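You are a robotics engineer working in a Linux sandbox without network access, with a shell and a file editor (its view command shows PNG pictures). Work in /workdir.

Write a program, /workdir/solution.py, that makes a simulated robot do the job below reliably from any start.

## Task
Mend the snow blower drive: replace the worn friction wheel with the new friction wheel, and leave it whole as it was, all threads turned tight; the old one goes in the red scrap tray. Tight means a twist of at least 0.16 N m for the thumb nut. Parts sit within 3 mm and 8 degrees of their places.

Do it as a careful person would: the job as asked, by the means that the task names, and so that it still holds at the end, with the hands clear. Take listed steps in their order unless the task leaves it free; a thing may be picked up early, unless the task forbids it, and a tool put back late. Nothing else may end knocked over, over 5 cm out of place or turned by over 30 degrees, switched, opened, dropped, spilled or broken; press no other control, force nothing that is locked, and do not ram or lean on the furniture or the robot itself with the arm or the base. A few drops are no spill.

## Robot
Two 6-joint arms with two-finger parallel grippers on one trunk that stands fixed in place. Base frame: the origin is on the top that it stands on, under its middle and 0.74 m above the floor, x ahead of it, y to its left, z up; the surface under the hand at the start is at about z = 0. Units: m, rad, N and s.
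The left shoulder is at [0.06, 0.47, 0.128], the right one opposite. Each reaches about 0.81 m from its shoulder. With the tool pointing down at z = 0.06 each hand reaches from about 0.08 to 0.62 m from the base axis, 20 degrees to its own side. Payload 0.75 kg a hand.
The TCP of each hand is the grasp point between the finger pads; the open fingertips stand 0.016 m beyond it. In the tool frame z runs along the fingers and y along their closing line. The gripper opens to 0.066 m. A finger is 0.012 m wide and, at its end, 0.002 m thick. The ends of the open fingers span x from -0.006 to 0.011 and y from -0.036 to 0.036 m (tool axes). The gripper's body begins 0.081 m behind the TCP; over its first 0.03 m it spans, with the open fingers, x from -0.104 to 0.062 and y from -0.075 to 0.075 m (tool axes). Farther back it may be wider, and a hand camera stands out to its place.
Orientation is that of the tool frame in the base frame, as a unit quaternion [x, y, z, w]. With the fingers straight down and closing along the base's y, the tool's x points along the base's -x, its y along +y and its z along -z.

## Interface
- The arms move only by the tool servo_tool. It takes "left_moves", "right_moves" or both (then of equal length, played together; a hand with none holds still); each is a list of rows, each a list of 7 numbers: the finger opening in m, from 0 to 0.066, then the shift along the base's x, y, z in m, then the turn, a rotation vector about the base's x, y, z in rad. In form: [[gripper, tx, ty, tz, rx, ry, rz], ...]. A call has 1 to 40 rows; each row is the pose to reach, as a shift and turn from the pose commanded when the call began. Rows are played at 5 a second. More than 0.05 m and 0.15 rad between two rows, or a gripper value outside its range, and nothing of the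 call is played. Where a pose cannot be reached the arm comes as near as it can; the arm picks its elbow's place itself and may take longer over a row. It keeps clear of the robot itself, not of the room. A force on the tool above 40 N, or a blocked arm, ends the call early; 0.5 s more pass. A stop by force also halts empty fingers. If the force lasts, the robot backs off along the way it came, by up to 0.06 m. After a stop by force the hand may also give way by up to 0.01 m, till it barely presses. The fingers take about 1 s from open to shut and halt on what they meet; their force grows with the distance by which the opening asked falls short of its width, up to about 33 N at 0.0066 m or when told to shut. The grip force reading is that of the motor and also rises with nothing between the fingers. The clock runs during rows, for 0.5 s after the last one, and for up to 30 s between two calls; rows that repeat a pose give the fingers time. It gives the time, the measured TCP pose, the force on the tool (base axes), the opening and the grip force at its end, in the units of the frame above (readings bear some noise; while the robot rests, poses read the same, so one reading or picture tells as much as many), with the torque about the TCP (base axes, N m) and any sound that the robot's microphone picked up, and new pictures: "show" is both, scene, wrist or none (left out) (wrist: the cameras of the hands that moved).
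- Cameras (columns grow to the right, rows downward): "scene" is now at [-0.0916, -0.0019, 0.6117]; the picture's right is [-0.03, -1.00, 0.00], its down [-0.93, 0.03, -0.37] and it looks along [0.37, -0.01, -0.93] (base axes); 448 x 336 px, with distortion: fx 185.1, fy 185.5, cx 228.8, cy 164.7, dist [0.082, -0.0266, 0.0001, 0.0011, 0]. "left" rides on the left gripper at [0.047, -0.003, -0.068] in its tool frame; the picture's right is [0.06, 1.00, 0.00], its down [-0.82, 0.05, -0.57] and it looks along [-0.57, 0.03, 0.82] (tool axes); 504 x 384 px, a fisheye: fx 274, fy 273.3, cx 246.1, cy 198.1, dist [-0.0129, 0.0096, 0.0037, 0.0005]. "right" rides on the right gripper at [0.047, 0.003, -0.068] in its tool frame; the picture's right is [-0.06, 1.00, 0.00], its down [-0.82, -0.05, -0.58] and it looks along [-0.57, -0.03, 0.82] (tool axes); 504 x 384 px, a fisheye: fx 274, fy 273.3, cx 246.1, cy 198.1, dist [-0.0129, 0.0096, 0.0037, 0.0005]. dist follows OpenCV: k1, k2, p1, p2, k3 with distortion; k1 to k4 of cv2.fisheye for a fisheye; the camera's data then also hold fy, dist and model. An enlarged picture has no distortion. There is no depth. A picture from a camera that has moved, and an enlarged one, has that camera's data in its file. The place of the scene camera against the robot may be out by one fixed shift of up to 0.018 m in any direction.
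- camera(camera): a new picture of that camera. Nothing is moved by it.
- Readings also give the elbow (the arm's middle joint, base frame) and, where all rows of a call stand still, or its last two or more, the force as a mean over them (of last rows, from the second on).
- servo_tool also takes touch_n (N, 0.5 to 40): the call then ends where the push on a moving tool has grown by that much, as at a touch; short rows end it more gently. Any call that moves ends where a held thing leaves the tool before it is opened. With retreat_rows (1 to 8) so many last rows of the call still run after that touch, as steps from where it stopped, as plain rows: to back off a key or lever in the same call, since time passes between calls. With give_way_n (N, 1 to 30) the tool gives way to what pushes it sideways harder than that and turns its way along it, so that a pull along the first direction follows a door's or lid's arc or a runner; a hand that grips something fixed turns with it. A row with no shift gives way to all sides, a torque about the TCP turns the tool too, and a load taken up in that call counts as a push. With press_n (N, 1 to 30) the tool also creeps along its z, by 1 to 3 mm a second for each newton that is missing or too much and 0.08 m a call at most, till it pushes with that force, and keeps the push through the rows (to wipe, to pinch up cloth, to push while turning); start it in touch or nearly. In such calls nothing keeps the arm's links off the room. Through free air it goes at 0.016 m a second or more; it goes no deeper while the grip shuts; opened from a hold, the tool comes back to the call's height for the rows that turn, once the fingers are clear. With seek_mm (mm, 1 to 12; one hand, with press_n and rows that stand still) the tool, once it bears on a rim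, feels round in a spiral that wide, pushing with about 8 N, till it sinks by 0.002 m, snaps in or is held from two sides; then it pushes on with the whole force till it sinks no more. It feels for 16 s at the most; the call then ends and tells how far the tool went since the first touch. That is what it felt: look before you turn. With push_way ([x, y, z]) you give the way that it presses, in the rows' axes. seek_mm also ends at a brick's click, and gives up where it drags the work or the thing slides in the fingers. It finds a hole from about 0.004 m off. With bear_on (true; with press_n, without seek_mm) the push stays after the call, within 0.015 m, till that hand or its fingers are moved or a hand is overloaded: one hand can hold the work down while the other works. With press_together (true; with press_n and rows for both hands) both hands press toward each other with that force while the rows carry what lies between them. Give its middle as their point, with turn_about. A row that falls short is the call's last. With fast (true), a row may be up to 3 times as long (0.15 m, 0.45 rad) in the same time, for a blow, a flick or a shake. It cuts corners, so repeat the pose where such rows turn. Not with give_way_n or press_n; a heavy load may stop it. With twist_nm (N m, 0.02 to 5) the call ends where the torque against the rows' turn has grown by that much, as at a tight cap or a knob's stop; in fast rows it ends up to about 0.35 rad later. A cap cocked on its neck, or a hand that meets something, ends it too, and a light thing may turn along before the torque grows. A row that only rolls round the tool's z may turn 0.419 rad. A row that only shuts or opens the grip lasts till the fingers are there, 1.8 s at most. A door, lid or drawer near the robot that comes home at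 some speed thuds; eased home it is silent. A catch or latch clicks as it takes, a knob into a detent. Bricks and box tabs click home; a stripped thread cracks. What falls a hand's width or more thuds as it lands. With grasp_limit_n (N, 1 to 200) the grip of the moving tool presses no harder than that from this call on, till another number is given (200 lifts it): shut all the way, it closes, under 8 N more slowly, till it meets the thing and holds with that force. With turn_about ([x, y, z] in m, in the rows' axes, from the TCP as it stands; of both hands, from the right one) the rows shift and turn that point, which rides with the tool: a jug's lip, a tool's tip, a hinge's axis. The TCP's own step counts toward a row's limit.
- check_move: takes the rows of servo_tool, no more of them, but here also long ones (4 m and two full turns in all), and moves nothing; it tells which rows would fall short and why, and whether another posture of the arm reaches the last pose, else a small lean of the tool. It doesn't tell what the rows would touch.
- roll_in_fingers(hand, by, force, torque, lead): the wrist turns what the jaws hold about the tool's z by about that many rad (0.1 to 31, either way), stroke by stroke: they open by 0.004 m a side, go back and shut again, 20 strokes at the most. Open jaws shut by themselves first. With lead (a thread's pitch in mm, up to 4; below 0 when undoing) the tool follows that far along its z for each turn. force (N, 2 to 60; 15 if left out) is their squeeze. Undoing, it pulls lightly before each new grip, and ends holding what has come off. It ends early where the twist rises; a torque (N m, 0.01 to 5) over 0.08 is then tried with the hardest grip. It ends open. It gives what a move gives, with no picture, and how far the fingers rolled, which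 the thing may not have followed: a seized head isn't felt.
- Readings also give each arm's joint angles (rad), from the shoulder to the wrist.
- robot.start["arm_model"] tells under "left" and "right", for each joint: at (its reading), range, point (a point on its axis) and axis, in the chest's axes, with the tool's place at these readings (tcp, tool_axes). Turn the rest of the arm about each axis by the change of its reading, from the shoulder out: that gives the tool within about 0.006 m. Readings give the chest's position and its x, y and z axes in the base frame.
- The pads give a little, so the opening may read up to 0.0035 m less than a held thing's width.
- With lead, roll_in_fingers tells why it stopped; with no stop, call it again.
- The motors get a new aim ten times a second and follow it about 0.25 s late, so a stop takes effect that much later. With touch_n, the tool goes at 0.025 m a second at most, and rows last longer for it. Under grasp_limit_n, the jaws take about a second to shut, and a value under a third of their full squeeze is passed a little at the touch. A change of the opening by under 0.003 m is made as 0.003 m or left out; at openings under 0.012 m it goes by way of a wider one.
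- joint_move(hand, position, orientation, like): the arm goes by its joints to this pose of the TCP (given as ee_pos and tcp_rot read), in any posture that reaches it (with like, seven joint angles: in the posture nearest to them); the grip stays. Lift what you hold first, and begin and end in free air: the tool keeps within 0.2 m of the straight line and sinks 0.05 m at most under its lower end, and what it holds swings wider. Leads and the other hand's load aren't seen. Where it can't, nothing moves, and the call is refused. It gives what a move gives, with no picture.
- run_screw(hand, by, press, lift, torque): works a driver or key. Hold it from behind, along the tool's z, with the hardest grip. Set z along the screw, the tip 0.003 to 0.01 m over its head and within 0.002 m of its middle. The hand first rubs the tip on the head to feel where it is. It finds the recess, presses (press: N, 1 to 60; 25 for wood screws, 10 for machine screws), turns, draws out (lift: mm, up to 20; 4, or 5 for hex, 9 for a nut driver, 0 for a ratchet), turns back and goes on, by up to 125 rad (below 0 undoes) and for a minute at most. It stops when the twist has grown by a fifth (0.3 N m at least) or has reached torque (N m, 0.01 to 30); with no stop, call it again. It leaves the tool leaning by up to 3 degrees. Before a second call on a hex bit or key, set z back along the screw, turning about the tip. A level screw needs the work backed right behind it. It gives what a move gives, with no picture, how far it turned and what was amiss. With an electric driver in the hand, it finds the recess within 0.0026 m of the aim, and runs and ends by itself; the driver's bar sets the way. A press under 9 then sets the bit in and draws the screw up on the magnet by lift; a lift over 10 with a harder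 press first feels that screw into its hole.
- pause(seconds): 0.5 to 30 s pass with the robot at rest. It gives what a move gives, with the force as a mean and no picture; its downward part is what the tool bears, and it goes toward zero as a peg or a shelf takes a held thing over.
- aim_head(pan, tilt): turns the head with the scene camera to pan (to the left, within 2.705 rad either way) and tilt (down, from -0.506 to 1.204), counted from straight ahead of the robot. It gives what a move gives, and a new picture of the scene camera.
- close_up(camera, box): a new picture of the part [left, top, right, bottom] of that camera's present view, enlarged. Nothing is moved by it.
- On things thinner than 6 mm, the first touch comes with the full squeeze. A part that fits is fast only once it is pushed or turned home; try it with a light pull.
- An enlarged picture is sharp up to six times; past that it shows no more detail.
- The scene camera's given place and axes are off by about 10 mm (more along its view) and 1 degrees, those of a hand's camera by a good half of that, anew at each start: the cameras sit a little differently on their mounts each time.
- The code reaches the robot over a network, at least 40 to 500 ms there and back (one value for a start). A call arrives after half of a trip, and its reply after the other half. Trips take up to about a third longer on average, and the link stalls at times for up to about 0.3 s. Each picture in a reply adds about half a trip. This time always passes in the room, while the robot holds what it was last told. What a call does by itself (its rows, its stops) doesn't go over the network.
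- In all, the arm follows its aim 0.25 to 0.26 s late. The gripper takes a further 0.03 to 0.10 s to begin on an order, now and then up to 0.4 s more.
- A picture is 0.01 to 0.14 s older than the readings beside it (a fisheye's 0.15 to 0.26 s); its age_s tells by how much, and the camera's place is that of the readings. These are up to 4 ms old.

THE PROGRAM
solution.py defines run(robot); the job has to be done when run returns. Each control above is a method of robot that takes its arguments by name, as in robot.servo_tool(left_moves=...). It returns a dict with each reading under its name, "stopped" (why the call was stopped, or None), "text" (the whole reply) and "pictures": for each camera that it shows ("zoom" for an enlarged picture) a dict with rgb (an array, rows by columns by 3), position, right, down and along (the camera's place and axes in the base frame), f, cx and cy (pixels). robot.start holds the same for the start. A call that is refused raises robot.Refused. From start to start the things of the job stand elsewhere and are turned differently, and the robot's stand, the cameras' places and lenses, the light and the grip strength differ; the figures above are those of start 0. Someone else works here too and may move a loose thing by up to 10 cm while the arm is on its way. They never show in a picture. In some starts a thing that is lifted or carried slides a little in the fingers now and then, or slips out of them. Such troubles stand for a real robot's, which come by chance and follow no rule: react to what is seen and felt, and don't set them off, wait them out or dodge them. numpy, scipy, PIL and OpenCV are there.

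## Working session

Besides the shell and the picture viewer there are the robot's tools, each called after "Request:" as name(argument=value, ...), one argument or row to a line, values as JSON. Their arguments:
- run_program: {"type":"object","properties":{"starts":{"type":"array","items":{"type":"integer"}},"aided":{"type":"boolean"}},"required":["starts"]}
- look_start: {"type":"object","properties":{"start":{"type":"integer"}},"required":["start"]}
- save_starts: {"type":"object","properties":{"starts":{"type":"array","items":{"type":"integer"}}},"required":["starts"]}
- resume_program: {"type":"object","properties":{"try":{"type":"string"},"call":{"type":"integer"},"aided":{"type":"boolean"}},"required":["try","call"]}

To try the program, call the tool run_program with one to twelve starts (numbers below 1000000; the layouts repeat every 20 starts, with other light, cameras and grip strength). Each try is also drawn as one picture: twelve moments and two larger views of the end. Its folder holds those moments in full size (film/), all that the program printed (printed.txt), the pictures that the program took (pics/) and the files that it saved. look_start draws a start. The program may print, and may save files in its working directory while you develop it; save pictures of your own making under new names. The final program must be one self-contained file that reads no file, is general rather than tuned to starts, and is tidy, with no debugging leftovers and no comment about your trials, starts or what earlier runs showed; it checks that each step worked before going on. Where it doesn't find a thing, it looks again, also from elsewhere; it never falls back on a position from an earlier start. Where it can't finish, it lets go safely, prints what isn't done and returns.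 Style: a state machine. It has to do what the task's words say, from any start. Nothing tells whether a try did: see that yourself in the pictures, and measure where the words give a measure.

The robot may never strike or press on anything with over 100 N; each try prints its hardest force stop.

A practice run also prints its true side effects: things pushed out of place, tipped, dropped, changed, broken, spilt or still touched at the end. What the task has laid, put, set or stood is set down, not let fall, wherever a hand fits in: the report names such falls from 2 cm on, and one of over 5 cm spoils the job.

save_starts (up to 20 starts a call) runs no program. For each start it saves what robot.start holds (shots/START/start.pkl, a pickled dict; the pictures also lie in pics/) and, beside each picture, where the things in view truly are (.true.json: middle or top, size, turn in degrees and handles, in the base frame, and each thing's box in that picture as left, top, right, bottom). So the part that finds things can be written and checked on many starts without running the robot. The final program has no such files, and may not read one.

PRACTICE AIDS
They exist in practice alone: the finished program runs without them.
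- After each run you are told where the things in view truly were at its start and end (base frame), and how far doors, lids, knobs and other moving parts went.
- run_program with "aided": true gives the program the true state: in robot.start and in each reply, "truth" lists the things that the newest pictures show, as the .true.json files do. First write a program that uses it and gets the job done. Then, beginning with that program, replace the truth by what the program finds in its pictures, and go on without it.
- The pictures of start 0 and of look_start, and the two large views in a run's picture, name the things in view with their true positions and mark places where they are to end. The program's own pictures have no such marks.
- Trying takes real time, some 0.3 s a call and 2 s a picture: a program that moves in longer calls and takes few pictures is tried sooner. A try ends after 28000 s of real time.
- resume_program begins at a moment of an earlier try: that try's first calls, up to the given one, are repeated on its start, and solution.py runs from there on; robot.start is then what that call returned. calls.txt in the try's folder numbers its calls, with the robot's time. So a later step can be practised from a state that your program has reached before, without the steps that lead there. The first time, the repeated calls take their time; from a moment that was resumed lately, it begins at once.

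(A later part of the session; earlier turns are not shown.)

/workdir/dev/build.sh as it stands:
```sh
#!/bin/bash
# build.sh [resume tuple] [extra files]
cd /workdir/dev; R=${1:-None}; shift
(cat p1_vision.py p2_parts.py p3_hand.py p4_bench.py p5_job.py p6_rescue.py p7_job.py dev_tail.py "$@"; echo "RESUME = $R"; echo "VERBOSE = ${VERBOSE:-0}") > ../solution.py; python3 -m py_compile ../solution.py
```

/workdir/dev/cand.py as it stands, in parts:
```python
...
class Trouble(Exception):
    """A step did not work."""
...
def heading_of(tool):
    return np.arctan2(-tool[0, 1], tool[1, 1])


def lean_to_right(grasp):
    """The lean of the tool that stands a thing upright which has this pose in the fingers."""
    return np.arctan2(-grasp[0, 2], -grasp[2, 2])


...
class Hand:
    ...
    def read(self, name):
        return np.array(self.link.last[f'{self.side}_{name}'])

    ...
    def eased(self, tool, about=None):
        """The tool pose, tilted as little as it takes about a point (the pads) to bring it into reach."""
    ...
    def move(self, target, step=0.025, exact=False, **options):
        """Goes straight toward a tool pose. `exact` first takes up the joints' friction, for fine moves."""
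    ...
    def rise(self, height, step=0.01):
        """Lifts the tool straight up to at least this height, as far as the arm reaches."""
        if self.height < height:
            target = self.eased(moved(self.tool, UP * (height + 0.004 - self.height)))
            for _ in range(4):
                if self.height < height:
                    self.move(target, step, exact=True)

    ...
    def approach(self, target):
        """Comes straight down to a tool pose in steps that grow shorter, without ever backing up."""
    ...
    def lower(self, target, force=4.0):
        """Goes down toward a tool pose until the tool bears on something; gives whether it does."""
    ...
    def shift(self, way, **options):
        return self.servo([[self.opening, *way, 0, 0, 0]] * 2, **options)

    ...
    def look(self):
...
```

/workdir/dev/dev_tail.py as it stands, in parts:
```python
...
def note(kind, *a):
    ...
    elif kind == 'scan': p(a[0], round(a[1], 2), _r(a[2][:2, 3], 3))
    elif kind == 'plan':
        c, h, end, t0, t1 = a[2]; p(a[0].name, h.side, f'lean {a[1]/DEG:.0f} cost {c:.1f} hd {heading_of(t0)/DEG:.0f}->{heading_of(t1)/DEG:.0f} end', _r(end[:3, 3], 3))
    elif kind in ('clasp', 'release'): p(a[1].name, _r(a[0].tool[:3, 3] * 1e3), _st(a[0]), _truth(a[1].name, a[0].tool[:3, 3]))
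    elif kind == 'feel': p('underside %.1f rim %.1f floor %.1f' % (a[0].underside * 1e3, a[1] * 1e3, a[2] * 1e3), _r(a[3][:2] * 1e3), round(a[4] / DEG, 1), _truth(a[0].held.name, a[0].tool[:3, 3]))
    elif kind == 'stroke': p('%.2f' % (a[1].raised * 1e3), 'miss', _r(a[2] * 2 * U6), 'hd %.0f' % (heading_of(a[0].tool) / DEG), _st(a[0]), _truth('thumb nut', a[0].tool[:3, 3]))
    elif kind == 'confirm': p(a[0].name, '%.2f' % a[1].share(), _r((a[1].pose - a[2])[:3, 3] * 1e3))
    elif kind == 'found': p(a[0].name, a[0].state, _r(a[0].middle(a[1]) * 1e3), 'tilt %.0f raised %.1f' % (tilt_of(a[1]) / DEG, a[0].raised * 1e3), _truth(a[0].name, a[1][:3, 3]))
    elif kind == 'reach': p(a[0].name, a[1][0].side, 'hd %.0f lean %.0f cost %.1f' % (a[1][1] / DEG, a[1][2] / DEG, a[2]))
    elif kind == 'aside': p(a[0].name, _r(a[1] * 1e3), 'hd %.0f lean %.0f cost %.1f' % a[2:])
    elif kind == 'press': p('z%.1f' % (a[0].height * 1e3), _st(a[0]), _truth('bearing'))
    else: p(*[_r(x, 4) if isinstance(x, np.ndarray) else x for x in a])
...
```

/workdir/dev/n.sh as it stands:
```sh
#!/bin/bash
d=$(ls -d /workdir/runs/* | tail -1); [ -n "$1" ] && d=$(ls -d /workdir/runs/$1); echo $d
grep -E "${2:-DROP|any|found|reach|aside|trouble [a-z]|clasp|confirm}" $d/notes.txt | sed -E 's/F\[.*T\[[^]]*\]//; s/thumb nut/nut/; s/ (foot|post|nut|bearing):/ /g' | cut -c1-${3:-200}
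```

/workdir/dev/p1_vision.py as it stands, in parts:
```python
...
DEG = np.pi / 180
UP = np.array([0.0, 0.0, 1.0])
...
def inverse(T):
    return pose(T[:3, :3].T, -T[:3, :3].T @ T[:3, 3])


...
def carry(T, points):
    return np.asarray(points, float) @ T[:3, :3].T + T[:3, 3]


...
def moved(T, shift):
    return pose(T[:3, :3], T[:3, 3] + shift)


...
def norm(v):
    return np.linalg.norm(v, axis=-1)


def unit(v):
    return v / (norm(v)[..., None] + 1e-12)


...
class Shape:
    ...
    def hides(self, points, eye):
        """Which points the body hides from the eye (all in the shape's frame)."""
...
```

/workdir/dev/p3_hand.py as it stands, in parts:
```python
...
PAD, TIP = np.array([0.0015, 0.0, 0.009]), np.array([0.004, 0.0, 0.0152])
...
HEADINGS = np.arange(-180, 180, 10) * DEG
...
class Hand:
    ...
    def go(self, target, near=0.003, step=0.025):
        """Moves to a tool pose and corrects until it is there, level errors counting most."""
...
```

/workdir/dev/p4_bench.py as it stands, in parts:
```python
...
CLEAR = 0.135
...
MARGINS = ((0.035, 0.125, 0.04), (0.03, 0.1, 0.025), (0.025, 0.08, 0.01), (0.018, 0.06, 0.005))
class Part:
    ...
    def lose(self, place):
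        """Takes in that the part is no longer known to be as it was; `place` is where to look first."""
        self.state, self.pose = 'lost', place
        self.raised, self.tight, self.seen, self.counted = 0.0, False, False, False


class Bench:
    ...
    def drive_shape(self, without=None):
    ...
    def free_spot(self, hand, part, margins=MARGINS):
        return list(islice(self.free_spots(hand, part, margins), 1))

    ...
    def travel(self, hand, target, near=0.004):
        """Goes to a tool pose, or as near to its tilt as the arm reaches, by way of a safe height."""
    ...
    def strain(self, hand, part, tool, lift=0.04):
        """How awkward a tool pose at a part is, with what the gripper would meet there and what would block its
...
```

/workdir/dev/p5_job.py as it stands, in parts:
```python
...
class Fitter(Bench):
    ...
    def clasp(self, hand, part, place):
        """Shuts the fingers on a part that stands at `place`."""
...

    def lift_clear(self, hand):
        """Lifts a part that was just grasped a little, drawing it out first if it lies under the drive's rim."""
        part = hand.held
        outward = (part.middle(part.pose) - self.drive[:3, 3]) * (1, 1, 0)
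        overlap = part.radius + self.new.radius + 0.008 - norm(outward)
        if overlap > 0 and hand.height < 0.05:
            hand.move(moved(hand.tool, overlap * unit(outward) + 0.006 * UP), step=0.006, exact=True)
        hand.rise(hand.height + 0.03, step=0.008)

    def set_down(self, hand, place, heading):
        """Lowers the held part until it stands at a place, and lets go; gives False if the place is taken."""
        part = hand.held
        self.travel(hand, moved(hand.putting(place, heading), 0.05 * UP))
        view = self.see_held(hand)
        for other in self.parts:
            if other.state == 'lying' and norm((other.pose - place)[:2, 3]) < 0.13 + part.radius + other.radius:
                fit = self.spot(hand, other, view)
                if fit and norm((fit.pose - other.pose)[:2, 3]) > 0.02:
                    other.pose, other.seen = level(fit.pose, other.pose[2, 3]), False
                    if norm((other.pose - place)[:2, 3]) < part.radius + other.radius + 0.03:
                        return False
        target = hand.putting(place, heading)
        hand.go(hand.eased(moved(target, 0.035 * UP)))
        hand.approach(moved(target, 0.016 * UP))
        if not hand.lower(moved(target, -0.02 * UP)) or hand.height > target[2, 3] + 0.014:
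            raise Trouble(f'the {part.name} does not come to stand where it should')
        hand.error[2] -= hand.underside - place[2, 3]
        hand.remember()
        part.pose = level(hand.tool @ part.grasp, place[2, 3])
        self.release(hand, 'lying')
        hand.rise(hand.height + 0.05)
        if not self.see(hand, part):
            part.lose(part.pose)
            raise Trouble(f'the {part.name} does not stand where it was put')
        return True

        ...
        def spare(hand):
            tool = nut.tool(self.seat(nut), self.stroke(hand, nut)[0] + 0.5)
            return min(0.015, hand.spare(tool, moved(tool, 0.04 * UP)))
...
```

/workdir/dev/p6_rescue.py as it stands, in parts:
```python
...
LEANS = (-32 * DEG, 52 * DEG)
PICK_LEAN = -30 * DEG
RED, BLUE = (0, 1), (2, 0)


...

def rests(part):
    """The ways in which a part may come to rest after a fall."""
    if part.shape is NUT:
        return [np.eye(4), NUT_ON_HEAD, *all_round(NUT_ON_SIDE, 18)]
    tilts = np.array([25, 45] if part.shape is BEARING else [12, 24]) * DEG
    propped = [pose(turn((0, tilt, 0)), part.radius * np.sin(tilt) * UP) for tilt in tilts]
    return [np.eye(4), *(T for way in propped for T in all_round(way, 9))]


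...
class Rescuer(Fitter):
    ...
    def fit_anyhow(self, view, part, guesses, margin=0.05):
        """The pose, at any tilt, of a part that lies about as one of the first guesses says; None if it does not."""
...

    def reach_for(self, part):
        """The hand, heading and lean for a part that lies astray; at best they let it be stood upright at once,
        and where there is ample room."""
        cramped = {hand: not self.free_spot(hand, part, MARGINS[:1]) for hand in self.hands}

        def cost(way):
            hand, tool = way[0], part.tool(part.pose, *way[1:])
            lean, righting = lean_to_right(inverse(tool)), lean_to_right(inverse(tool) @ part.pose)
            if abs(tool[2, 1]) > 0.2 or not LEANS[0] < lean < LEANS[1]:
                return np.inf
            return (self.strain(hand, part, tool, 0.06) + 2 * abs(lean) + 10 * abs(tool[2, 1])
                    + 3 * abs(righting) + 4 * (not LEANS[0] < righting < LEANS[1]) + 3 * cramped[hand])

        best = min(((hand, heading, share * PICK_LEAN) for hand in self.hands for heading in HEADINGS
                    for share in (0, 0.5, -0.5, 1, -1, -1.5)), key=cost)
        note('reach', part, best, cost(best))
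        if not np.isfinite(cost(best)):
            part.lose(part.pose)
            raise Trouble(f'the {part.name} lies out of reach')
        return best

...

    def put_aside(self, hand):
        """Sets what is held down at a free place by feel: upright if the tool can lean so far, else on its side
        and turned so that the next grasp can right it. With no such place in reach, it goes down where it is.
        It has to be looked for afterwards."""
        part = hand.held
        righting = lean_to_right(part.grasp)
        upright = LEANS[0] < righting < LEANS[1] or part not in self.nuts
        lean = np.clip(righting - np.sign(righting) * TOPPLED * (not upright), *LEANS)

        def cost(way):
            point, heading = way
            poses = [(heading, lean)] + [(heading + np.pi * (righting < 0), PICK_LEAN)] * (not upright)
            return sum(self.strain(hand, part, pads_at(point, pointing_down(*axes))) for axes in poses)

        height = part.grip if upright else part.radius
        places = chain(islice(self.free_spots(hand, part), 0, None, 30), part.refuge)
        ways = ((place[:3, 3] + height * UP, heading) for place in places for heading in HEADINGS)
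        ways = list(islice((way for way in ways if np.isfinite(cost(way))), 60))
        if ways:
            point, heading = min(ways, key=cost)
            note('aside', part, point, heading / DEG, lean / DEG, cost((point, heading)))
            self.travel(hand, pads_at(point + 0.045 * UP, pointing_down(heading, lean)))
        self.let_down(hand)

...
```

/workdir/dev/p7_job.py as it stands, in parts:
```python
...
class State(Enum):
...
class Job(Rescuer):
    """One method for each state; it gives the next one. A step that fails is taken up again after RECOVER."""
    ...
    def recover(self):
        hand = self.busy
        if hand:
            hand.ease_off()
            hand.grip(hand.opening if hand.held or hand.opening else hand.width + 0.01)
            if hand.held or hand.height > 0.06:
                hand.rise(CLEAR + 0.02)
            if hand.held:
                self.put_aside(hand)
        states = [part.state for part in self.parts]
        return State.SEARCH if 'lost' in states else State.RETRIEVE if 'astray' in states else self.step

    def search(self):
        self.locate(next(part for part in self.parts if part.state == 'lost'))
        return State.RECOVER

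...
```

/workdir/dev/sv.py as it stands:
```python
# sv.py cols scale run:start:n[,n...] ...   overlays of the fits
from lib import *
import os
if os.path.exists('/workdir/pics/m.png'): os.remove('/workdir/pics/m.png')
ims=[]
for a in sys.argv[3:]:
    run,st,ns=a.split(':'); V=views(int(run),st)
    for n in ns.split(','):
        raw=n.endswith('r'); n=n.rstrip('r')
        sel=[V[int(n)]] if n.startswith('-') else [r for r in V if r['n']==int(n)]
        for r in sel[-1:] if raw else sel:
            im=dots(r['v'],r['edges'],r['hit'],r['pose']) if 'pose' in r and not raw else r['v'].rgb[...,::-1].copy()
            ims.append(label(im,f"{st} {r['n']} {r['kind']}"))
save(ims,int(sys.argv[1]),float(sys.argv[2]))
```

Request:
resume_program(
  try="064_start257",
  call=589,
  aided=true,
)

```text
start 257: the program ran to its end; ended at 1533 s after 262 calls; force stops 0; side effects: none; picture: runs/065_start257/film.png
truly, at the start (base frame, m): new friction wheel middle [0.209, -0.265, 0.012], turned 104.0 degrees; clamp plate middle [0.19, -0.05, 0.061], turned -90.0 degrees; thumb nut middle [0.24, -0.05, 0.073], turned -90.0 degrees; thumb nut middle [0.165, -0.007, 0.073], turned -90.0 degrees; thumb nut middle [0.165, -0.093, 0.073], turned -90.0 degrees; ball bearing middle [0.19, -0.05, 0.111], turned -90.0 degrees; worn friction wheel middle [0.19, -0.05, 0.062], turned -90.0 degrees; scrap top [0.18, 0.22, 0.004], turned -90.0 degrees; leaflet middle [0.391, 0.236, 0.133], turned -91.0 degrees; red scrap tray middle [0.18, 0.22, 0.013], turned -90.0 degrees
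truly, at the end (base frame, m): new friction wheel middle [0.191, -0.05, 0.062], turned 30.0 degrees; clamp plate middle [0.19, -0.05, 0.061], turned -91.0 degrees; thumb nut middle [0.24, -0.05, 0.073], turned -121.0 degrees; thumb nut middle [0.165, -0.007, 0.073], turned -153.0 degrees; thumb nut middle [0.165, -0.093, 0.073], turned -154.0 degrees; ball bearing middle [0.19, -0.05, 0.111], turned 50.0 degrees; worn friction wheel middle [0.176, 0.219, 0.016], turned -121.0 degrees; scrap top [0.18, 0.22, 0.004], turned -90.0 degrees; leaflet middle [0.391, 0.236, 0.133], turned -91.0 degrees; red scrap tray middle [0.18, 0.22, 0.013], turned -90.0 degrees
The new friction wheel is on, the drive is whole and tight, and the worn wheel is in the scrap tray.
```

```bash
cd /workdir/dev && mkdir -p bak5 && cp p*.py bak5/ && ./build.sh None
```

```text
(no output)
```

Request:
run_program(
  starts=[300,301,302,303,304,305,306,307,308,309,310,311],
  aided=true,
)

```text
start 300: the program ran to its end; ended at 1440 s after 856 calls; force stops 0; side effects: none; picture: runs/066_start300/film.png
truly, at the start (base frame, m): new friction wheel middle [0.067, -0.276, 0.012], turned 172.0 degrees; clamp plate middle [0.29, -0.1, 0.061], turned -90.0 degrees; thumb nut middle [0.34, -0.1, 0.073], turned -90.0 degrees; thumb nut middle [0.265, -0.057, 0.073], turned -90.0 degrees; thumb nut middle [0.265, -0.143, 0.073], turned -90.0 degrees; ball bearing middle [0.29, -0.1, 0.111], turned -90.0 degrees; worn friction wheel middle [0.29, -0.1, 0.062], turned -90.0 degrees; scrap top [0.28, 0.17, 0.004], turned -90.0 degrees; red scrap tray middle [0.28, 0.17, 0.013], turned -90.0 degrees; leaflet middle [0.534, 0.114, 0.133], turned -82.0 degrees
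truly, at the end (base frame, m): new friction wheel middle [0.29, -0.1, 0.062], turned -90.0 degrees; clamp plate middle [0.289, -0.1, 0.061], turned -90.0 degrees; thumb nut middle [0.34, -0.1, 0.073], turned -53.0 degrees; thumb nut middle [0.265, -0.057, 0.073], turned -159.0 degrees; thumb nut middle [0.265, -0.143, 0.073], turned -112.0 degrees; ball bearing middle [0.29, -0.1, 0.111], turned -92.0 degrees; worn friction wheel middle [0.284, 0.168, 0.016], turned -69.0 degrees; scrap top [0.28, 0.17, 0.004], turned -90.0 degrees; red scrap tray middle [0.28, 0.17, 0.013], turned -90.0 degrees
While trying to screw the thumb nuts on tight: the thumb nut has moved.
    493 fetch<place_nut
The new friction wheel is on, the drive is whole and tight, and the worn wheel is in the scrap tray.

start 301: the program ran to its end; ended at 1761 s after 830 calls; force stops 0; side effects: none; picture: runs/066_start301/film.png
truly, at the start (base frame, m): new friction wheel middle [0.189, -0.258, 0.012], turned 61.0 degrees; clamp plate middle [0.29, 0.0, 0.061], turned -90.0 degrees; thumb nut middle [0.34, 0.0, 0.073], turned -90.0 degrees; thumb nut middle [0.265, 0.043, 0.073], turned -90.0 degrees; thumb nut middle [0.265, -0.043, 0.073], turned -90.0 degrees; ball bearing middle [0.29, 0.0, 0.111], turned -90.0 degrees; worn friction wheel middle [0.29, 0.0, 0.062], turned -90.0 degrees; scrap top [0.28, 0.27, 0.004], turned -90.0 degrees; leaflet middle [0.517, 0.139, 0.133], turned -87.0 degrees; red scrap tray middle [0.28, 0.27, 0.013], turned -90.0 degrees
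truly, at the end (base frame, m): new friction wheel middle [0.29, 0.0, 0.062], turned 30.0 degrees; clamp plate middle [0.289, -0.001, 0.061], turned -90.0 degrees; thumb nut middle [0.34, 0.0, 0.073], turned -48.0 degrees; thumb nut middle [0.265, 0.043, 0.073], turned -127.0 degrees; thumb nut middle [0.265, -0.043, 0.073], turned -110.0 degrees; ball bearing middle [0.272, -0.064, 0.012], turned -45.0 degrees; worn friction wheel middle [0.279, 0.269, 0.016], turned -121.0 degrees; scrap top [0.28, 0.27, 0.004], turned -90.0 degrees; red scrap tray middle [0.28, 0.27, 0.013], turned -90.0 degrees
While trying to pull the bearing off: the bearing slipped out of the fingers.
    44 servo<move<go<travel<set_down<park<take_off
While trying to pick up a fallen part: the bearing lies out of reach.
    50 reach_for<pick_up
While trying to put the bearing on: no hand can move the bearing from where it is.
    796 plan<fetch<take<slip_on
While trying to pick up a fallen part: the bearing lies out of reach.
    798 reach_for<pick_up
While trying to put the bearing on: no hand can move the bearing from where it is.
    804 plan<fetch<take<slip_on
While trying to pick up a fallen part: the bearing lies out of reach.
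    805 reach_for<pick_up
While trying to put the bearing on: no hand can move the bearing from where it is.
    811 plan<fetch<take<slip_on
While trying to pick up a fallen part: the bearing lies out of reach.
    812 reach_for<pick_up
While trying to pick up a fallen part: the bearing lies out of reach.
    818 reach_for<pick_up
While trying to pick up a fallen part: the bearing lies out of reach.
    824 reach_for<pick_up
Not done: put the bearing on; push the bearing home; check the whole.

start 302: the program ran to its end; ended at 1719 s after 837 calls; force stops 0; side effects: none; picture: runs/066_start302/film.png
truly, at the start (base frame, m): new friction wheel middle [0.423, -0.23, 0.012], turned -14.0 degrees; clamp plate middle [0.29, -0.05, 0.061], turned -90.0 degrees; thumb nut middle [0.34, -0.05, 0.073], turned -90.0 degrees; thumb nut middle [0.265, -0.007, 0.073], turned -90.0 degrees; thumb nut middle [0.265, -0.093, 0.073], turned -90.0 degrees; ball bearing middle [0.29, -0.05, 0.111], turned -90.0 degrees; worn friction wheel middle [0.29, -0.05, 0.062], turned -90.0 degrees; scrap top [0.28, 0.22, 0.004], turned -90.0 degrees; leaflet middle [0.522, 0.105, 0.133], turned -82.0 degrees; red scrap tray middle [0.28, 0.22, 0.013], turned -90.0 degrees
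truly, at the end (base frame, m): new friction wheel middle [0.29, -0.051, 0.062], turned 30.0 degrees; clamp plate middle [0.291, -0.05, 0.061], turned -90.0 degrees; thumb nut middle [0.34, -0.05, 0.073], turned -80.0 degrees; thumb nut middle [0.265, -0.007, 0.073], turned -156.0 degrees; thumb nut middle [0.265, -0.093, 0.073], turned -119.0 degrees; ball bearing middle [0.29, -0.05, 0.111], turned -88.0 degrees; worn friction wheel middle [0.28, 0.218, 0.016], turned -70.0 degrees; scrap top [0.28, 0.22, 0.004], turned -90.0 degrees; red scrap tray middle [0.28, 0.22, 0.013], turned -90.0 degrees
The new friction wheel is on, the drive is whole and tight, and the worn wheel is in the scrap tray.

start 303: the program ran to its end; ended at 1593 s after 845 calls; force stops 0; side effects: none; picture: runs/066_start303/film.png
truly, at the start (base frame, m): new friction wheel middle [0.183, -0.149, 0.012], turned -76.0 degrees; clamp plate middle [0.34, -0.1, 0.061], turned -90.0 degrees; thumb nut middle [0.39, -0.1, 0.073], turned -90.0 degrees; thumb nut middle [0.315, -0.057, 0.073], turned -90.0 degrees; thumb nut middle [0.315, -0.143, 0.073], turned -90.0 degrees; ball bearing middle [0.34, -0.1, 0.111], turned -90.0 degrees; worn friction wheel middle [0.34, -0.1, 0.062], turned -90.0 degrees; scrap top [0.33, 0.17, 0.004], turned -90.0 degrees; red scrap tray middle [0.33, 0.17, 0.013], turned -90.0 degrees; leaflet middle [0.554, 0.122, 0.133], turned -94.0 degrees
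truly, at the end (base frame, m): new friction wheel middle [0.341, -0.1, 0.062], turned 30.0 degrees; clamp plate middle [0.341, -0.1, 0.061], turned -90.0 degrees; thumb nut middle [0.39, -0.1, 0.073], turned -155.0 degrees; thumb nut middle [0.315, -0.057, 0.073], turned -148.0 degrees; thumb nut middle [0.315, -0.143, 0.073], turned -136.0 degrees; ball bearing middle [0.34, -0.1, 0.111], turned -90.0 degrees; worn friction wheel middle [0.323, 0.164, 0.016], turned -85.0 degrees; scrap top [0.33, 0.17, 0.004], turned -90.0 degrees; red scrap tray middle [0.33, 0.17, 0.013], turned -90.0 degrees
The new friction wheel is on, the drive is whole and tight, and the worn wheel is in the scrap tray.

start 304: the program ran to its end; ended at 1593 s after 869 calls; force stops 0; side effects: none; picture: runs/066_start304/film.png
truly, at the start (base frame, m): new friction wheel middle [0.192, -0.284, 0.012], turned -155.0 degrees; clamp plate middle [0.24, 0.0, 0.061], turned -90.0 degrees; thumb nut middle [0.29, 0.0, 0.073], turned -90.0 degrees; thumb nut middle [0.215, 0.043, 0.073], turned -90.0 degrees; thumb nut middle [0.215, -0.043, 0.073], turned -90.0 degrees; ball bearing middle [0.24, 0.0, 0.111], turned -90.0 degrees; worn friction wheel middle [0.24, 0.0, 0.062], turned -90.0 degrees; scrap top [0.23, 0.27, 0.004], turned -90.0 degrees; leaflet middle [0.463, 0.149, 0.133], turned -88.0 degrees; red scrap tray middle [0.23, 0.27, 0.013], turned -90.0 degrees
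truly, at the end (base frame, m): new friction wheel middle [0.24, 0.0, 0.062], turned -91.0 degrees; clamp plate middle [0.241, 0.0, 0.061], turned -90.0 degrees; thumb nut middle [0.29, 0.0, 0.073], turned -30.0 degrees; thumb nut middle [0.215, 0.043, 0.073], turned -114.0 degrees; thumb nut middle [0.215, -0.043, 0.073], turned -98.0 degrees; ball bearing middle [0.24, 0.0, 0.111], turned -90.0 degrees; worn friction wheel middle [0.232, 0.27, 0.016], turned -110.0 degrees; scrap top [0.23, 0.27, 0.004], turned -90.0 degrees; red scrap tray middle [0.23, 0.27, 0.013], turned -90.0 degrees; leaflet middle [0.463, 0.149, 0.133], turned -88.0 degrees
While trying to screw the thumb nuts on tight: the thumb nut has moved.
    493 fetch<place_nut
The new friction wheel is on, the drive is whole and tight, and the worn wheel is in the scrap tray.

start 305: the program ran to its end; ended at 1628 s after 898 calls; force stops 0; side effects: none; picture: runs/066_start305/film.png
truly, at the start (base frame, m): new friction wheel middle [0.147, -0.174, 0.012], turned -158.0 degrees; clamp plate middle [0.29, 0.05, 0.061], turned -90.0 degrees; thumb nut middle [0.34, 0.05, 0.073], turned -90.0 degrees; thumb nut middle [0.265, 0.093, 0.073], turned -90.0 degrees; thumb nut middle [0.265, 0.007, 0.073], turned -90.0 degrees; ball bearing middle [0.29, 0.05, 0.111], turned -90.0 degrees; worn friction wheel middle [0.29, 0.05, 0.062], turned -90.0 degrees; scrap top [0.28, 0.32, 0.004], turned -90.0 degrees; leaflet middle [0.552, 0.269, 0.133], turned -89.0 degrees; red scrap tray middle [0.28, 0.32, 0.013], turned -90.0 degrees
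truly, at the end (base frame, m): new friction wheel middle [0.29, 0.049, 0.062], turned 150.0 degrees; clamp plate middle [0.29, 0.049, 0.061], turned -90.0 degrees; thumb nut middle [0.34, 0.05, 0.073], turned 41.0 degrees; thumb nut middle [0.265, 0.093, 0.073], turned -125.0 degrees; thumb nut middle [0.265, 0.007, 0.073], turned -112.0 degrees; ball bearing middle [0.29, 0.05, 0.111], turned -104.0 degrees; worn friction wheel middle [0.281, 0.32, 0.016], turned -90.0 degrees; scrap top [0.28, 0.32, 0.004], turned -90.0 degrees; red scrap tray middle [0.28, 0.32, 0.013], turned -90.0 degrees; leaflet middle [0.552, 0.269, 0.133], turned -89.0 degrees
The new friction wheel is on, the drive is whole and tight, and the worn wheel is in the scrap tray.

start 306: the program ran to its end; ended at 1502 s after 872 calls; force stops 0; side effects: none; picture: runs/066_start306/film.png
truly, at the start (base frame, m): new friction wheel middle [0.193, -0.207, 0.012], turned -52.0 degrees; clamp plate middle [0.24, 0.0, 0.061], turned -90.0 degrees; thumb nut middle [0.29, 0.0, 0.073], turned -90.0 degrees; thumb nut middle [0.215, 0.043, 0.073], turned -90.0 degrees; thumb nut middle [0.215, -0.043, 0.073], turned -90.0 degrees; ball bearing middle [0.24, 0.0, 0.111], turned -90.0 degrees; worn friction wheel middle [0.24, 0.0, 0.062], turned -90.0 degrees; scrap top [0.23, 0.27, 0.004], turned -90.0 degrees; leaflet middle [0.483, 0.251, 0.133], turned -86.0 degrees; red scrap tray middle [0.23, 0.27, 0.013], turned -90.0 degrees
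truly, at the end (base frame, m): new friction wheel middle [0.239, 0.0, 0.062], turned -90.0 degrees; clamp plate middle [0.24, 0.001, 0.061], turned -90.0 degrees; thumb nut middle [0.29, 0.0, 0.073], turned -160.0 degrees; thumb nut middle [0.215, 0.043, 0.073], turned -22.0 degrees; thumb nut middle [0.215, -0.043, 0.073], turned -126.0 degrees; ball bearing middle [0.24, 0.0, 0.111], turned -90.0 degrees; worn friction wheel middle [0.231, 0.271, 0.016], turned -99.0 degrees; scrap top [0.23, 0.27, 0.004], turned -90.0 degrees; red scrap tray middle [0.23, 0.27, 0.013], turned -90.0 degrees; leaflet middle [0.483, 0.251, 0.133], turned -86.0 degrees
The new friction wheel is on, the drive is whole and tight, and the worn wheel is in the scrap tray.

start 307: the program ran to its end; ended at 1613 s after 884 calls; force stops 0; side effects: none; picture: runs/066_start307/film.png
truly, at the start (base frame, m): new friction wheel middle [0.236, -0.288, 0.012], turned 33.0 degrees; clamp plate middle [0.29, 0.0, 0.061], turned -90.0 degrees; thumb nut middle [0.34, 0.0, 0.073], turned -90.0 degrees; thumb nut middle [0.265, 0.043, 0.073], turned -90.0 degrees; thumb nut middle [0.265, -0.043, 0.073], turned -90.0 degrees; ball bearing middle [0.29, 0.0, 0.111], turned -90.0 degrees; worn friction wheel middle [0.29, 0.0, 0.062], turned -90.0 degrees; scrap top [0.28, 0.27, 0.004], turned -90.0 degrees; leaflet middle [0.507, 0.214, 0.133], turned -86.0 degrees; red scrap tray middle [0.28, 0.27, 0.013], turned -90.0 degrees
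truly, at the end (base frame, m): new friction wheel middle [0.29, -0.001, 0.062], turned 30.0 degrees; clamp plate middle [0.29, 0.0, 0.061], turned -91.0 degrees; thumb nut middle [0.34, 0.0, 0.073], turned -128.0 degrees; thumb nut middle [0.265, 0.043, 0.073], turned -134.0 degrees; thumb nut middle [0.265, -0.043, 0.073], turned -94.0 degrees; ball bearing middle [0.29, 0.0, 0.111], turned -90.0 degrees; worn friction wheel middle [0.275, 0.265, 0.016], turned -122.0 degrees; scrap top [0.28, 0.27, 0.004], turned -90.0 degrees; red scrap tray middle [0.28, 0.27, 0.013], turned -90.0 degrees; leaflet middle [0.507, 0.214, 0.133], turned -86.0 degrees
While trying to screw the thumb nuts on tight: the thumb nut slipped out of the fingers.
    723 servo<move<rise<travel<bring_over<place_nut
The new friction wheel is on, the drive is whole and tight, and the worn wheel is in the scrap tray.

start 308: the program ran to its end; ended at 1568 s after 870 calls; force stops 0; side effects: none; picture: runs/066_start308/film.png
truly, at the start (base frame, m): new friction wheel middle [0.335, -0.183, 0.012], turned -32.0 degrees; clamp plate middle [0.19, -0.05, 0.061], turned -90.0 degrees; thumb nut middle [0.24, -0.05, 0.073], turned -90.0 degrees; thumb nut middle [0.165, -0.007, 0.073], turned -90.0 degrees; thumb nut middle [0.165, -0.093, 0.073], turned -90.0 degrees; ball bearing middle [0.19, -0.05, 0.111], turned -90.0 degrees; worn friction wheel middle [0.19, -0.05, 0.062], turned -90.0 degrees; scrap top [0.18, 0.22, 0.004], turned -90.0 degrees; leaflet middle [0.425, 0.247, 0.133], turned -81.0 degrees; red scrap tray middle [0.18, 0.22, 0.013], turned -90.0 degrees
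truly, at the end (base frame, m): new friction wheel middle [0.191, -0.051, 0.062], turned 30.0 degrees; clamp plate middle [0.19, -0.051, 0.061], turned -90.0 degrees; thumb nut middle [0.24, -0.05, 0.073], turned 110.0 degrees; thumb nut middle [0.165, -0.007, 0.073], turned -88.0 degrees; thumb nut middle [0.165, -0.093, 0.073], turned -106.0 degrees; ball bearing middle [0.19, -0.05, 0.111], turned -95.0 degrees; worn friction wheel middle [0.182, 0.221, 0.016], turned -169.0 degrees; scrap top [0.18, 0.22, 0.004], turned -90.0 degrees; leaflet middle [0.425, 0.247, 0.133], turned -81.0 degrees; red scrap tray middle [0.18, 0.22, 0.013], turned -90.0 degrees
The new friction wheel is on, the drive is whole and tight, and the worn wheel is in the scrap tray.

start 309: the program ran to its end; ended at 1490 s after 863 calls; force stops 0; side effects: none; picture: runs/066_start309/film.png
truly, at the start (base frame, m): new friction wheel middle [0.207, -0.291, 0.012], turned -125.0 degrees; clamp plate middle [0.29, 0.05, 0.061], turned -90.0 degrees; thumb nut middle [0.34, 0.05, 0.073], turned -90.0 degrees; thumb nut middle [0.265, 0.093, 0.073], turned -90.0 degrees; thumb nut middle [0.265, 0.007, 0.073], turned -90.0 degrees; ball bearing middle [0.29, 0.05, 0.111], turned -90.0 degrees; worn friction wheel middle [0.29, 0.05, 0.062], turned -90.0 degrees; scrap top [0.28, 0.32, 0.004], turned -90.0 degrees; red scrap tray middle [0.28, 0.32, 0.013], turned -90.0 degrees; leaflet middle [0.54, 0.29, 0.133], turned -89.0 degrees
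truly, at the end (base frame, m): new friction wheel middle [0.29, 0.05, 0.062], turned 30.0 degrees; clamp plate middle [0.29, 0.049, 0.061], turned -89.0 degrees; thumb nut middle [0.34, 0.05, 0.073], turned 21.0 degrees; thumb nut middle [0.265, 0.093, 0.073], turned -128.0 degrees; thumb nut middle [0.265, 0.007, 0.073], turned -97.0 degrees; ball bearing middle [0.29, 0.05, 0.111], turned -79.0 degrees; worn friction wheel middle [0.278, 0.317, 0.016], turned -101.0 degrees; scrap top [0.28, 0.32, 0.004], turned -90.0 degrees; red scrap tray middle [0.28, 0.32, 0.013], turned -90.0 degrees; leaflet middle [0.54, 0.29, 0.133], turned -89.0 degrees
While trying to put the bearing on: the bearing has moved.
    792 fetch<take<slip_on
The new friction wheel is on, the drive is whole and tight, and the worn wheel is in the scrap tray.

start 310: the program ran to its end; ended at 1561 s after 863 calls; force stops 0; side effects: none; picture: runs/066_start310/film.png
truly, at the start (base frame, m): new friction wheel middle [0.088, -0.245, 0.012], turned 174.0 degrees; clamp plate middle [0.24, 0.0, 0.061], turned -90.0 degrees; thumb nut middle [0.29, 0.0, 0.073], turned -90.0 degrees; thumb nut middle [0.215, 0.043, 0.073], turned -90.0 degrees; thumb nut middle [0.215, -0.043, 0.073], turned -90.0 degrees; ball bearing middle [0.24, 0.0, 0.111], turned -90.0 degrees; worn friction wheel middle [0.24, 0.0, 0.062], turned -90.0 degrees; scrap top [0.23, 0.27, 0.004], turned -90.0 degrees; leaflet middle [0.478, 0.259, 0.133], turned -87.0 degrees; red scrap tray middle [0.23, 0.27, 0.013], turned -90.0 degrees
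truly, at the end (base frame, m): new friction wheel middle [0.24, -0.001, 0.062], turned 150.0 degrees; clamp plate middle [0.24, 0.0, 0.061], turned -91.0 degrees; thumb nut middle [0.29, 0.0, 0.073], turned 84.0 degrees; thumb nut middle [0.215, 0.043, 0.073], turned -110.0 degrees; thumb nut middle [0.215, -0.043, 0.073], turned -98.0 degrees; ball bearing middle [0.24, 0.0, 0.111], turned -91.0 degrees; worn friction wheel middle [0.234, 0.271, 0.016], turned -109.0 degrees; scrap top [0.23, 0.27, 0.004], turned -90.0 degrees; leaflet middle [0.478, 0.259, 0.133], turned -87.0 degrees; red scrap tray middle [0.23, 0.27, 0.013], turned -90.0 degrees
The new friction wheel is on, the drive is whole and tight, and the worn wheel is in the scrap tray.

start 311: the program ran to its end; ended at 1735 s after 869 calls; force stops 0; side effects: none; picture: runs/066_start311/film.png
truly, at the start (base frame, m): new friction wheel middle [0.218, -0.355, 0.012], turned -75.0 degrees; clamp plate middle [0.24, 0.0, 0.061], turned -90.0 degrees; thumb nut middle [0.29, 0.0, 0.073], turned -90.0 degrees; thumb nut middle [0.215, 0.043, 0.073], turned -90.0 degrees; thumb nut middle [0.215, -0.043, 0.073], turned -90.0 degrees; ball bearing middle [0.24, 0.0, 0.111], turned -90.0 degrees; worn friction wheel middle [0.24, 0.0, 0.062], turned -90.0 degrees; scrap top [0.23, 0.27, 0.004], turned -90.0 degrees; red scrap tray middle [0.23, 0.27, 0.013], turned -90.0 degrees; leaflet middle [0.503, 0.316, 0.133], turned -89.0 degrees
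truly, at the end (base frame, m): new friction wheel middle [0.239, -0.001, 0.062], turned -90.0 degrees; clamp plate middle [0.24, 0.0, 0.061], turned -90.0 degrees; thumb nut middle [0.29, 0.0, 0.073], turned 173.0 degrees; thumb nut middle [0.215, 0.043, 0.073], turned 27.0 degrees; thumb nut middle [0.215, -0.043, 0.073], turned -103.0 degrees; ball bearing middle [0.24, 0.0, 0.111], turned -91.0 degrees; worn friction wheel middle [0.227, 0.27, 0.016], turned -90.0 degrees; scrap top [0.23, 0.27, 0.004], turned -90.0 degrees; leaflet middle [0.503, 0.316, 0.133], turned -89.0 degrees; red scrap tray middle [0.23, 0.27, 0.013], turned -90.0 degrees
The new friction wheel is on, the drive is whole and tight, and the worn wheel is in the scrap tray.
```

```bash
cd /workdir/dev && ./n.sh 066_start301 "any|found|reach|trouble [a-z]|clasp|held|DROP" 200 | head -16; python3 sv.py 2 1.2 066:301:$(./n.sh 066_start301 " any " | tail -n +2 | awk '{print $1"r"}' | uniq | sed -n '1p;2p;3p;$p' | paste -sd,)
```

```text
/workdir/runs/066_start301
41 clasp bearing [284.3,-0.9,120.0]  w38.9   [([0.29, 0.0, 0.111], -90.0, 0)]
43 held r 1.00 1.00 x[0.1,-0.0,0.5,-0.0,0.5,0.0] pad[-0.6,-0.0,-0.5] axis[0.1,-0.0]
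44 trouble the bearing slipped out of the fingers
44 trouble #  w0.0 row 4 (right hand): the held thing left the tool 
47 any r 0.16 0.09 x[-4.0,-0.3,-0.6,-1.9,-1.0,0.0] n50 mid[279.9,-2.0,131.4] tilt2 dir118 [([0.272, -0.064, 0.012], -45.0, 19)]
47 any none
47 any r 0.90 0.91 x[2.0,1.9,-2.0,1.5,0.0,0.0] n21 mid[266.0,-66.2,5.0] tilt1 dir-89 [([0.272, -0.064, 0.012], -45.0, 19)]
49 any r 1.00 0.93 x[-0.1,2.0,-6.4,0.6,-0.2,-0.0] n33 mid[264.2,-64.4,9.0] tilt25 dir-41 [([0.272, -0.064, 0.012], -45.0, 19)]
49 found bearing astray [264.2,-64.4,9.0] tilt 25 raised 0.0 [([0.272, -0.064, 0.012], -45.0, 19)]
50 reach bearing right hd -180 lean -0 cost inf
50 trouble the bearing lies out of reach
53 any r 0.16 0.09 x[-3.5,-0.1,0.9,-1.4,-0.6,0.0] n50 mid[280.4,-1.8,132.9] tilt2 dir114 [([0.272, -0.064, 0.012], -45.0, 19)]
53 any none
53 any r 0.86 0.89 x[1.8,1.8,-0.7,1.0,-0.5,-0.0] n22 mid[265.9,-66.0,6.3] tilt1 dir-117 [([0.272, -0.064, 0.012], -45.0, 19)]
55 any r 0.94 0.93 x[-0.7,0.9,1.6,4.9,4.0,0.0] n31 mid[265.4,-65.8,8.6] tilt6 dir-50 [([0.272, -0.064, 0.012], -45.0, 19)]
```

View /workdir/pics/m.png

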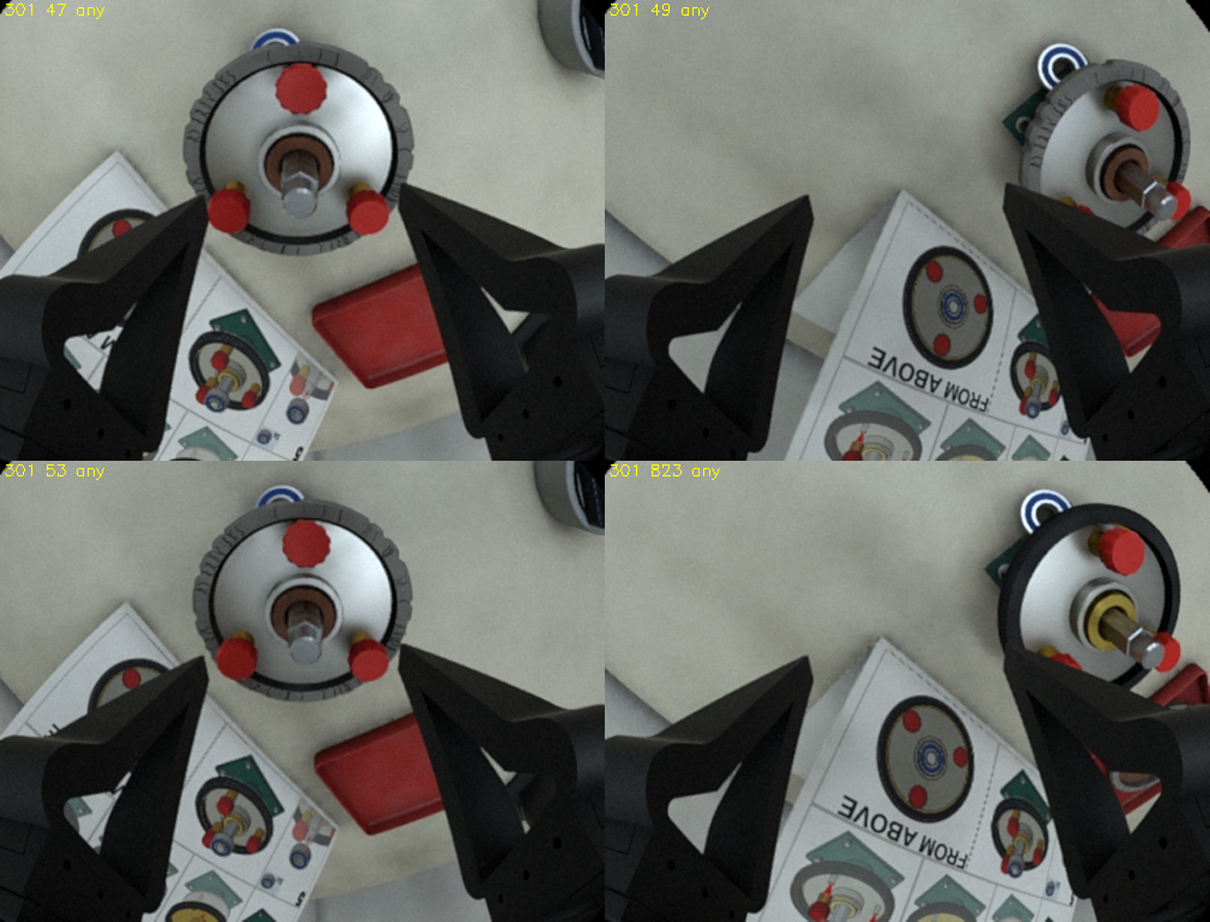

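```bash
cd /workdir/dev && grep -n "def hides" -A22 p1_vision.py; ./n.sh 066_start301 "state" 100 | head -14; ls x_*.py; cat t31.py | head -30
```

```text
214:    def hides(self, points, eye):
215-        """Which points the body hides from the eye (all in the shape's frame)."""
216-        hidden = np.zeros(len(points), bool)
217-        d = eye - points
218-        rise = np.where(np.abs(d[:, 2]) < 1e-9, 1e-9, d[:, 2])
219-        skin = 0.2 * MM
220-        for x, y, bore, radius, foot, top in np.reshape(self.tubes, (-1, 6)) * MM:
221-            ends = (np.array([[foot + skin], [top - skin]]) - points[:, 2]) / rise
222-            t0, t1 = np.clip(np.sort(ends, axis=0), 0, 1)
223-            q = points[:, :2] - (x, y)
224-            nearest = np.clip(-(q * d[:, :2]).sum(1) / (norm(d[:, :2]) ** 2 + 1e-12), t0, t1)
225-            r0, r1, least = (norm(q + d[:, :2] * t[:, None]) for t in (t0, t1, nearest))
226-            hidden |= (t1 > t0) & (least < radius - skin) & (np.maximum(r0, r1) > (bore + skin) * (bore > 0))
227-        return hidden
228-
229-    def outline(self, eye):
230-        """The edges that can be seen from the eye (in the shape's frame)."""
231-        edges = [self.edges]
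232-        for x, y, radius, foot, top, cue, sign, rank in self.posts:
233-            to_eye = eye[:2] / MM - (x, y)
234-            if norm(to_eye) > 1.5 * radius:
235-                for side in (-1, 1):
236-                    a = np.arctan2(to_eye[1], to_eye[0]) + side * np.arccos(radius / norm(to_eye))
/workdir/runs/066_start301
0 state === SURVEY t=0 wall=0
31 state === PULL_BEARING t=58 wall=39
44 state === RECOVER t=85 wall=50
45 state === SEARCH t=87 wall=50
49 state === RECOVER t=92 wall=55
50 state === RETRIEVE t=95 wall=55
50 state === RECOVER t=95 wall=56
51 state === SEARCH t=97 wall=57
55 state === RECOVER t=102 wall=60
56 state === PULL_BEARING t=105 wall=61
56 state === UNDO_NUTS t=105 wall=61
146 state === UNDO_NUTS t=305 wall=133
227 state === UNDO_NUTS t=492 wall=197
x_left.py
from t30 import *
S=module('final_v5.py'); R={}
for d in sorted(glob.glob('/workdir/runs/04[89]_start*')+glob.glob('/workdir/runs/05[189]_start*')):
    n=int(d.split('start')[1])
    try: j=job(S,d); r=parks(S,j)
    except Exception as e: print(d,repr(e)); continue
    row=j.room[0][:,S.cell(np.array([0.3,0,0]))[1]]; ys=S.GRID[:,0,1]
    edge=[y for y,a,b in zip(ys[1:],row[:-1],row[1:]) if y>0.5 and a>0.0125 and b<=0.0125][:1]
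    R.setdefault(n%20,[]).append('%d e%s '%(n,np.round(edge,2))+','.join('%.2f/%.2f'%tuple(x[1][:2]) for x in r if abs(x[1][1])>0.5))
for k in sorted(R): print(k,' | '.join(R[k]))
```

```bash
cd /workdir/dev && python3 - <<'E'
s=open('p5_job.py').read()
old=s[s.index('    def lift_clear'):s.index('    def set_down')]
new='''    def draw_out(self, hand):
        """Draws the fingers, with what they hold, out from under the drive's rim if they are there."""
        if hand.height < 0.05:
            outward = (carry(hand.tool, PAD) - self.drive[:3, 3]) * (1, 1, 0)
            overlap = (hand.held or self.bearing).radius + self.new.radius + 0.008 - norm(outward)
            if overlap > 0:
                hand.move(moved(hand.tool, overlap * unit(outward) + 0.006 * UP), step=0.006, exact=True)

    def lift_clear(self, hand):
        """Lifts a part that was just grasped a little."""
        self.draw_out(hand)
        hand.rise(hand.height + 0.03, step=0.008)

'''
s=s.replace(old,new); open('p5_job.py','w').write(s)

s=open('p6_rescue.py').read()
s=s.replace('''PICK_LEAN = -30 * DEG
''','''PICK_LEAN = -30 * DEG
SLIDE, SLIDE_HEIGHT = 0.035, 0.012
''')
s=s.replace('''def rests(part):''','''def backed(tool, way):
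    """A tool pose drawn back on the level, away from its heading."""
    return moved(tool, way * np.cross(UP, tool[:3, 1]))


def rests(part):''')
old=s[s.index('    def reach_for'):s.index('    def put_aside')]
new='''    def slides_in(self, hand, part, tool):
        """Whether the open fingers can slide in from behind to a tool pose without meeting the drive."""
        local = inverse(self.drive) @ moved(tool, SLIDE_HEIGHT * UP)
        met = self.drive_shape(without=part).hides(carry(local, part.gripper), backed(local, 10)[:3, 3])
        return hand.spare(tool) > 0 and met.sum() <= 3

    def reach_for(self, part):
        """The hand, heading and lean for a part that lies astray, and how far the fingers slide in to get under
        the drive's rim. At best they let it be stood upright at once, and where there is ample room."""
        cramped = {hand: not self.free_spot(hand, part, MARGINS[:1]) for hand in self.hands}

        def cost(way):
            hand, tool, slide = way[0], part.tool(part.pose, *way[1:3]), way[3]
            lean, righting = lean_to_right(inverse(tool)), lean_to_right(inverse(tool) @ part.pose)
            if abs(tool[2, 1]) > 0.2 or not LEANS[0] < lean < LEANS[1]:
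                return np.inf
            if slide and not self.slides_in(hand, part, tool):
                return np.inf
            return (self.strain(hand, part, backed(tool, slide), 0.06) + 2 * abs(lean) + 10 * abs(tool[2, 1])
                    + 3 * abs(righting) + 4 * (not LEANS[0] < righting < LEANS[1]) + 3 * cramped[hand])

        for slide, shares in ((0, (0, 0.5, -0.5, 1, -1, -1.5)), (SLIDE, (-0.5, -1, -1.25, -1.5))):
            best = min(((hand, heading, share * PICK_LEAN, slide) for hand in self.hands for heading in HEADINGS
                        for share in shares), key=cost)
            note('reach', part, best, cost(best))
            if np.isfinite(cost(best)):
                return best
        part.lose(part.pose)
        raise Trouble(f'the {part.name} lies out of reach')

    def pick_up(self, part):
        """Takes hold of a part that lies astray; gives the hand."""
        hand, heading, lean, slide = self.reach_for(part)
        heading = heading_of(part.tool(part.pose, heading, lean))
        hand.opening = part.opening
        part.missed.append(heading)
        for height, span in ((0.06, 0.04), (0.03, 0.008)):
            self.travel(hand, moved(backed(part.tool(part.pose, heading, lean), slide), height * UP))
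            view = hand.look()
            found = search(view, part.loose, part.pose, span, part.step)
            place = self.fit_anyhow(view, part, [T for _, T in found], margin=-0.1)
            if place is None:
                part.lose(part.pose)
                raise Trouble(f'the {part.name} is not where it was')
            part.pose = place
        tool = part.tool(part.pose, heading, lean)
        hand.go(hand.eased(moved(backed(tool, slide), 0.026 * UP)))
        hand.approach(moved(backed(tool, slide), 0.018 * UP))
        if slide:
            hand.go(moved(tool, SLIDE_HEIGHT * UP), step=0.006)
        if hand.lower(moved(tool, -0.001 * UP)):
            hand.shift(0.002 * UP)
        self.clasp(hand, part, part.pose)
        self.lift_clear(hand)
        return hand

'''
s=s.replace(old,new); open('p6_rescue.py','w').write(s)
s=open('p7_job.py').read()
s=s.replace('''            if hand.held or hand.height > 0.06:
                hand.rise(CLEAR + 0.02)''','''            self.draw_out(hand)
            if hand.held or hand.height > 0.06:
                hand.rise(CLEAR + 0.02)''')
open('p7_job.py','w').write(s)
s=open('dev_tail.py').read()
s=s.replace("'hd %.0f lean %.0f cost %.1f' % (a[1][1] / DEG, a[1][2] / DEG, a[2]))","'hd %.0f lean %.0f slide %.3f cost %.1f' % (a[1][1] / DEG, a[1][2] / DEG, a[1][3], a[2]))")
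open('dev_tail.py','w').write(s)
E
cat > x_stop.py <<'E'

def _stop(self): return State.DONE
Job.undo_nuts = _stop
E
./build.sh "(66,301,44)" x_stop.py
```

```text
(no output)
```

Request:
resume_program(
  try="066_start301",
  call=44,
  aided=true,
)

```text
start 301: the program ran to its end; ended at 179 s after 50 calls; force stops 0; side effects: none; picture: runs/067_start301/film.png
truly, at the start (base frame, m): new friction wheel middle [0.189, -0.258, 0.012], turned 61.0 degrees; clamp plate middle [0.29, 0.0, 0.061], turned -90.0 degrees; thumb nut middle [0.34, 0.0, 0.073], turned -90.0 degrees; thumb nut middle [0.265, 0.043, 0.073], turned -90.0 degrees; thumb nut middle [0.265, -0.043, 0.073], turned -90.0 degrees; ball bearing middle [0.29, 0.0, 0.111], turned -90.0 degrees; worn friction wheel middle [0.29, 0.0, 0.062], turned -90.0 degrees; scrap top [0.28, 0.27, 0.004], turned -90.0 degrees; leaflet middle [0.517, 0.139, 0.133], turned -87.0 degrees; red scrap tray middle [0.28, 0.27, 0.013], turned -90.0 degrees
truly, at the end (base frame, m): new friction wheel middle [0.189, -0.258, 0.012], turned 61.0 degrees; clamp plate middle [0.29, 0.001, 0.061], turned -90.0 degrees; thumb nut middle [0.34, 0.0, 0.073], turned -90.0 degrees; thumb nut middle [0.265, 0.043, 0.073], turned -90.0 degrees; thumb nut middle [0.265, -0.043, 0.073], turned -90.0 degrees; ball bearing middle [0.299, -0.171, 0.006], turned -91.0 degrees; worn friction wheel middle [0.29, 0.001, 0.062], turned -90.0 degrees; scrap top [0.28, 0.27, 0.004], turned -90.0 degrees; red scrap tray middle [0.28, 0.27, 0.013], turned -90.0 degrees; leaflet middle [0.517, 0.139, 0.133], turned -87.0 degrees
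While trying to pick up a fallen part: the bearing lies out of reach.
    50 reach_for<pick_up
```

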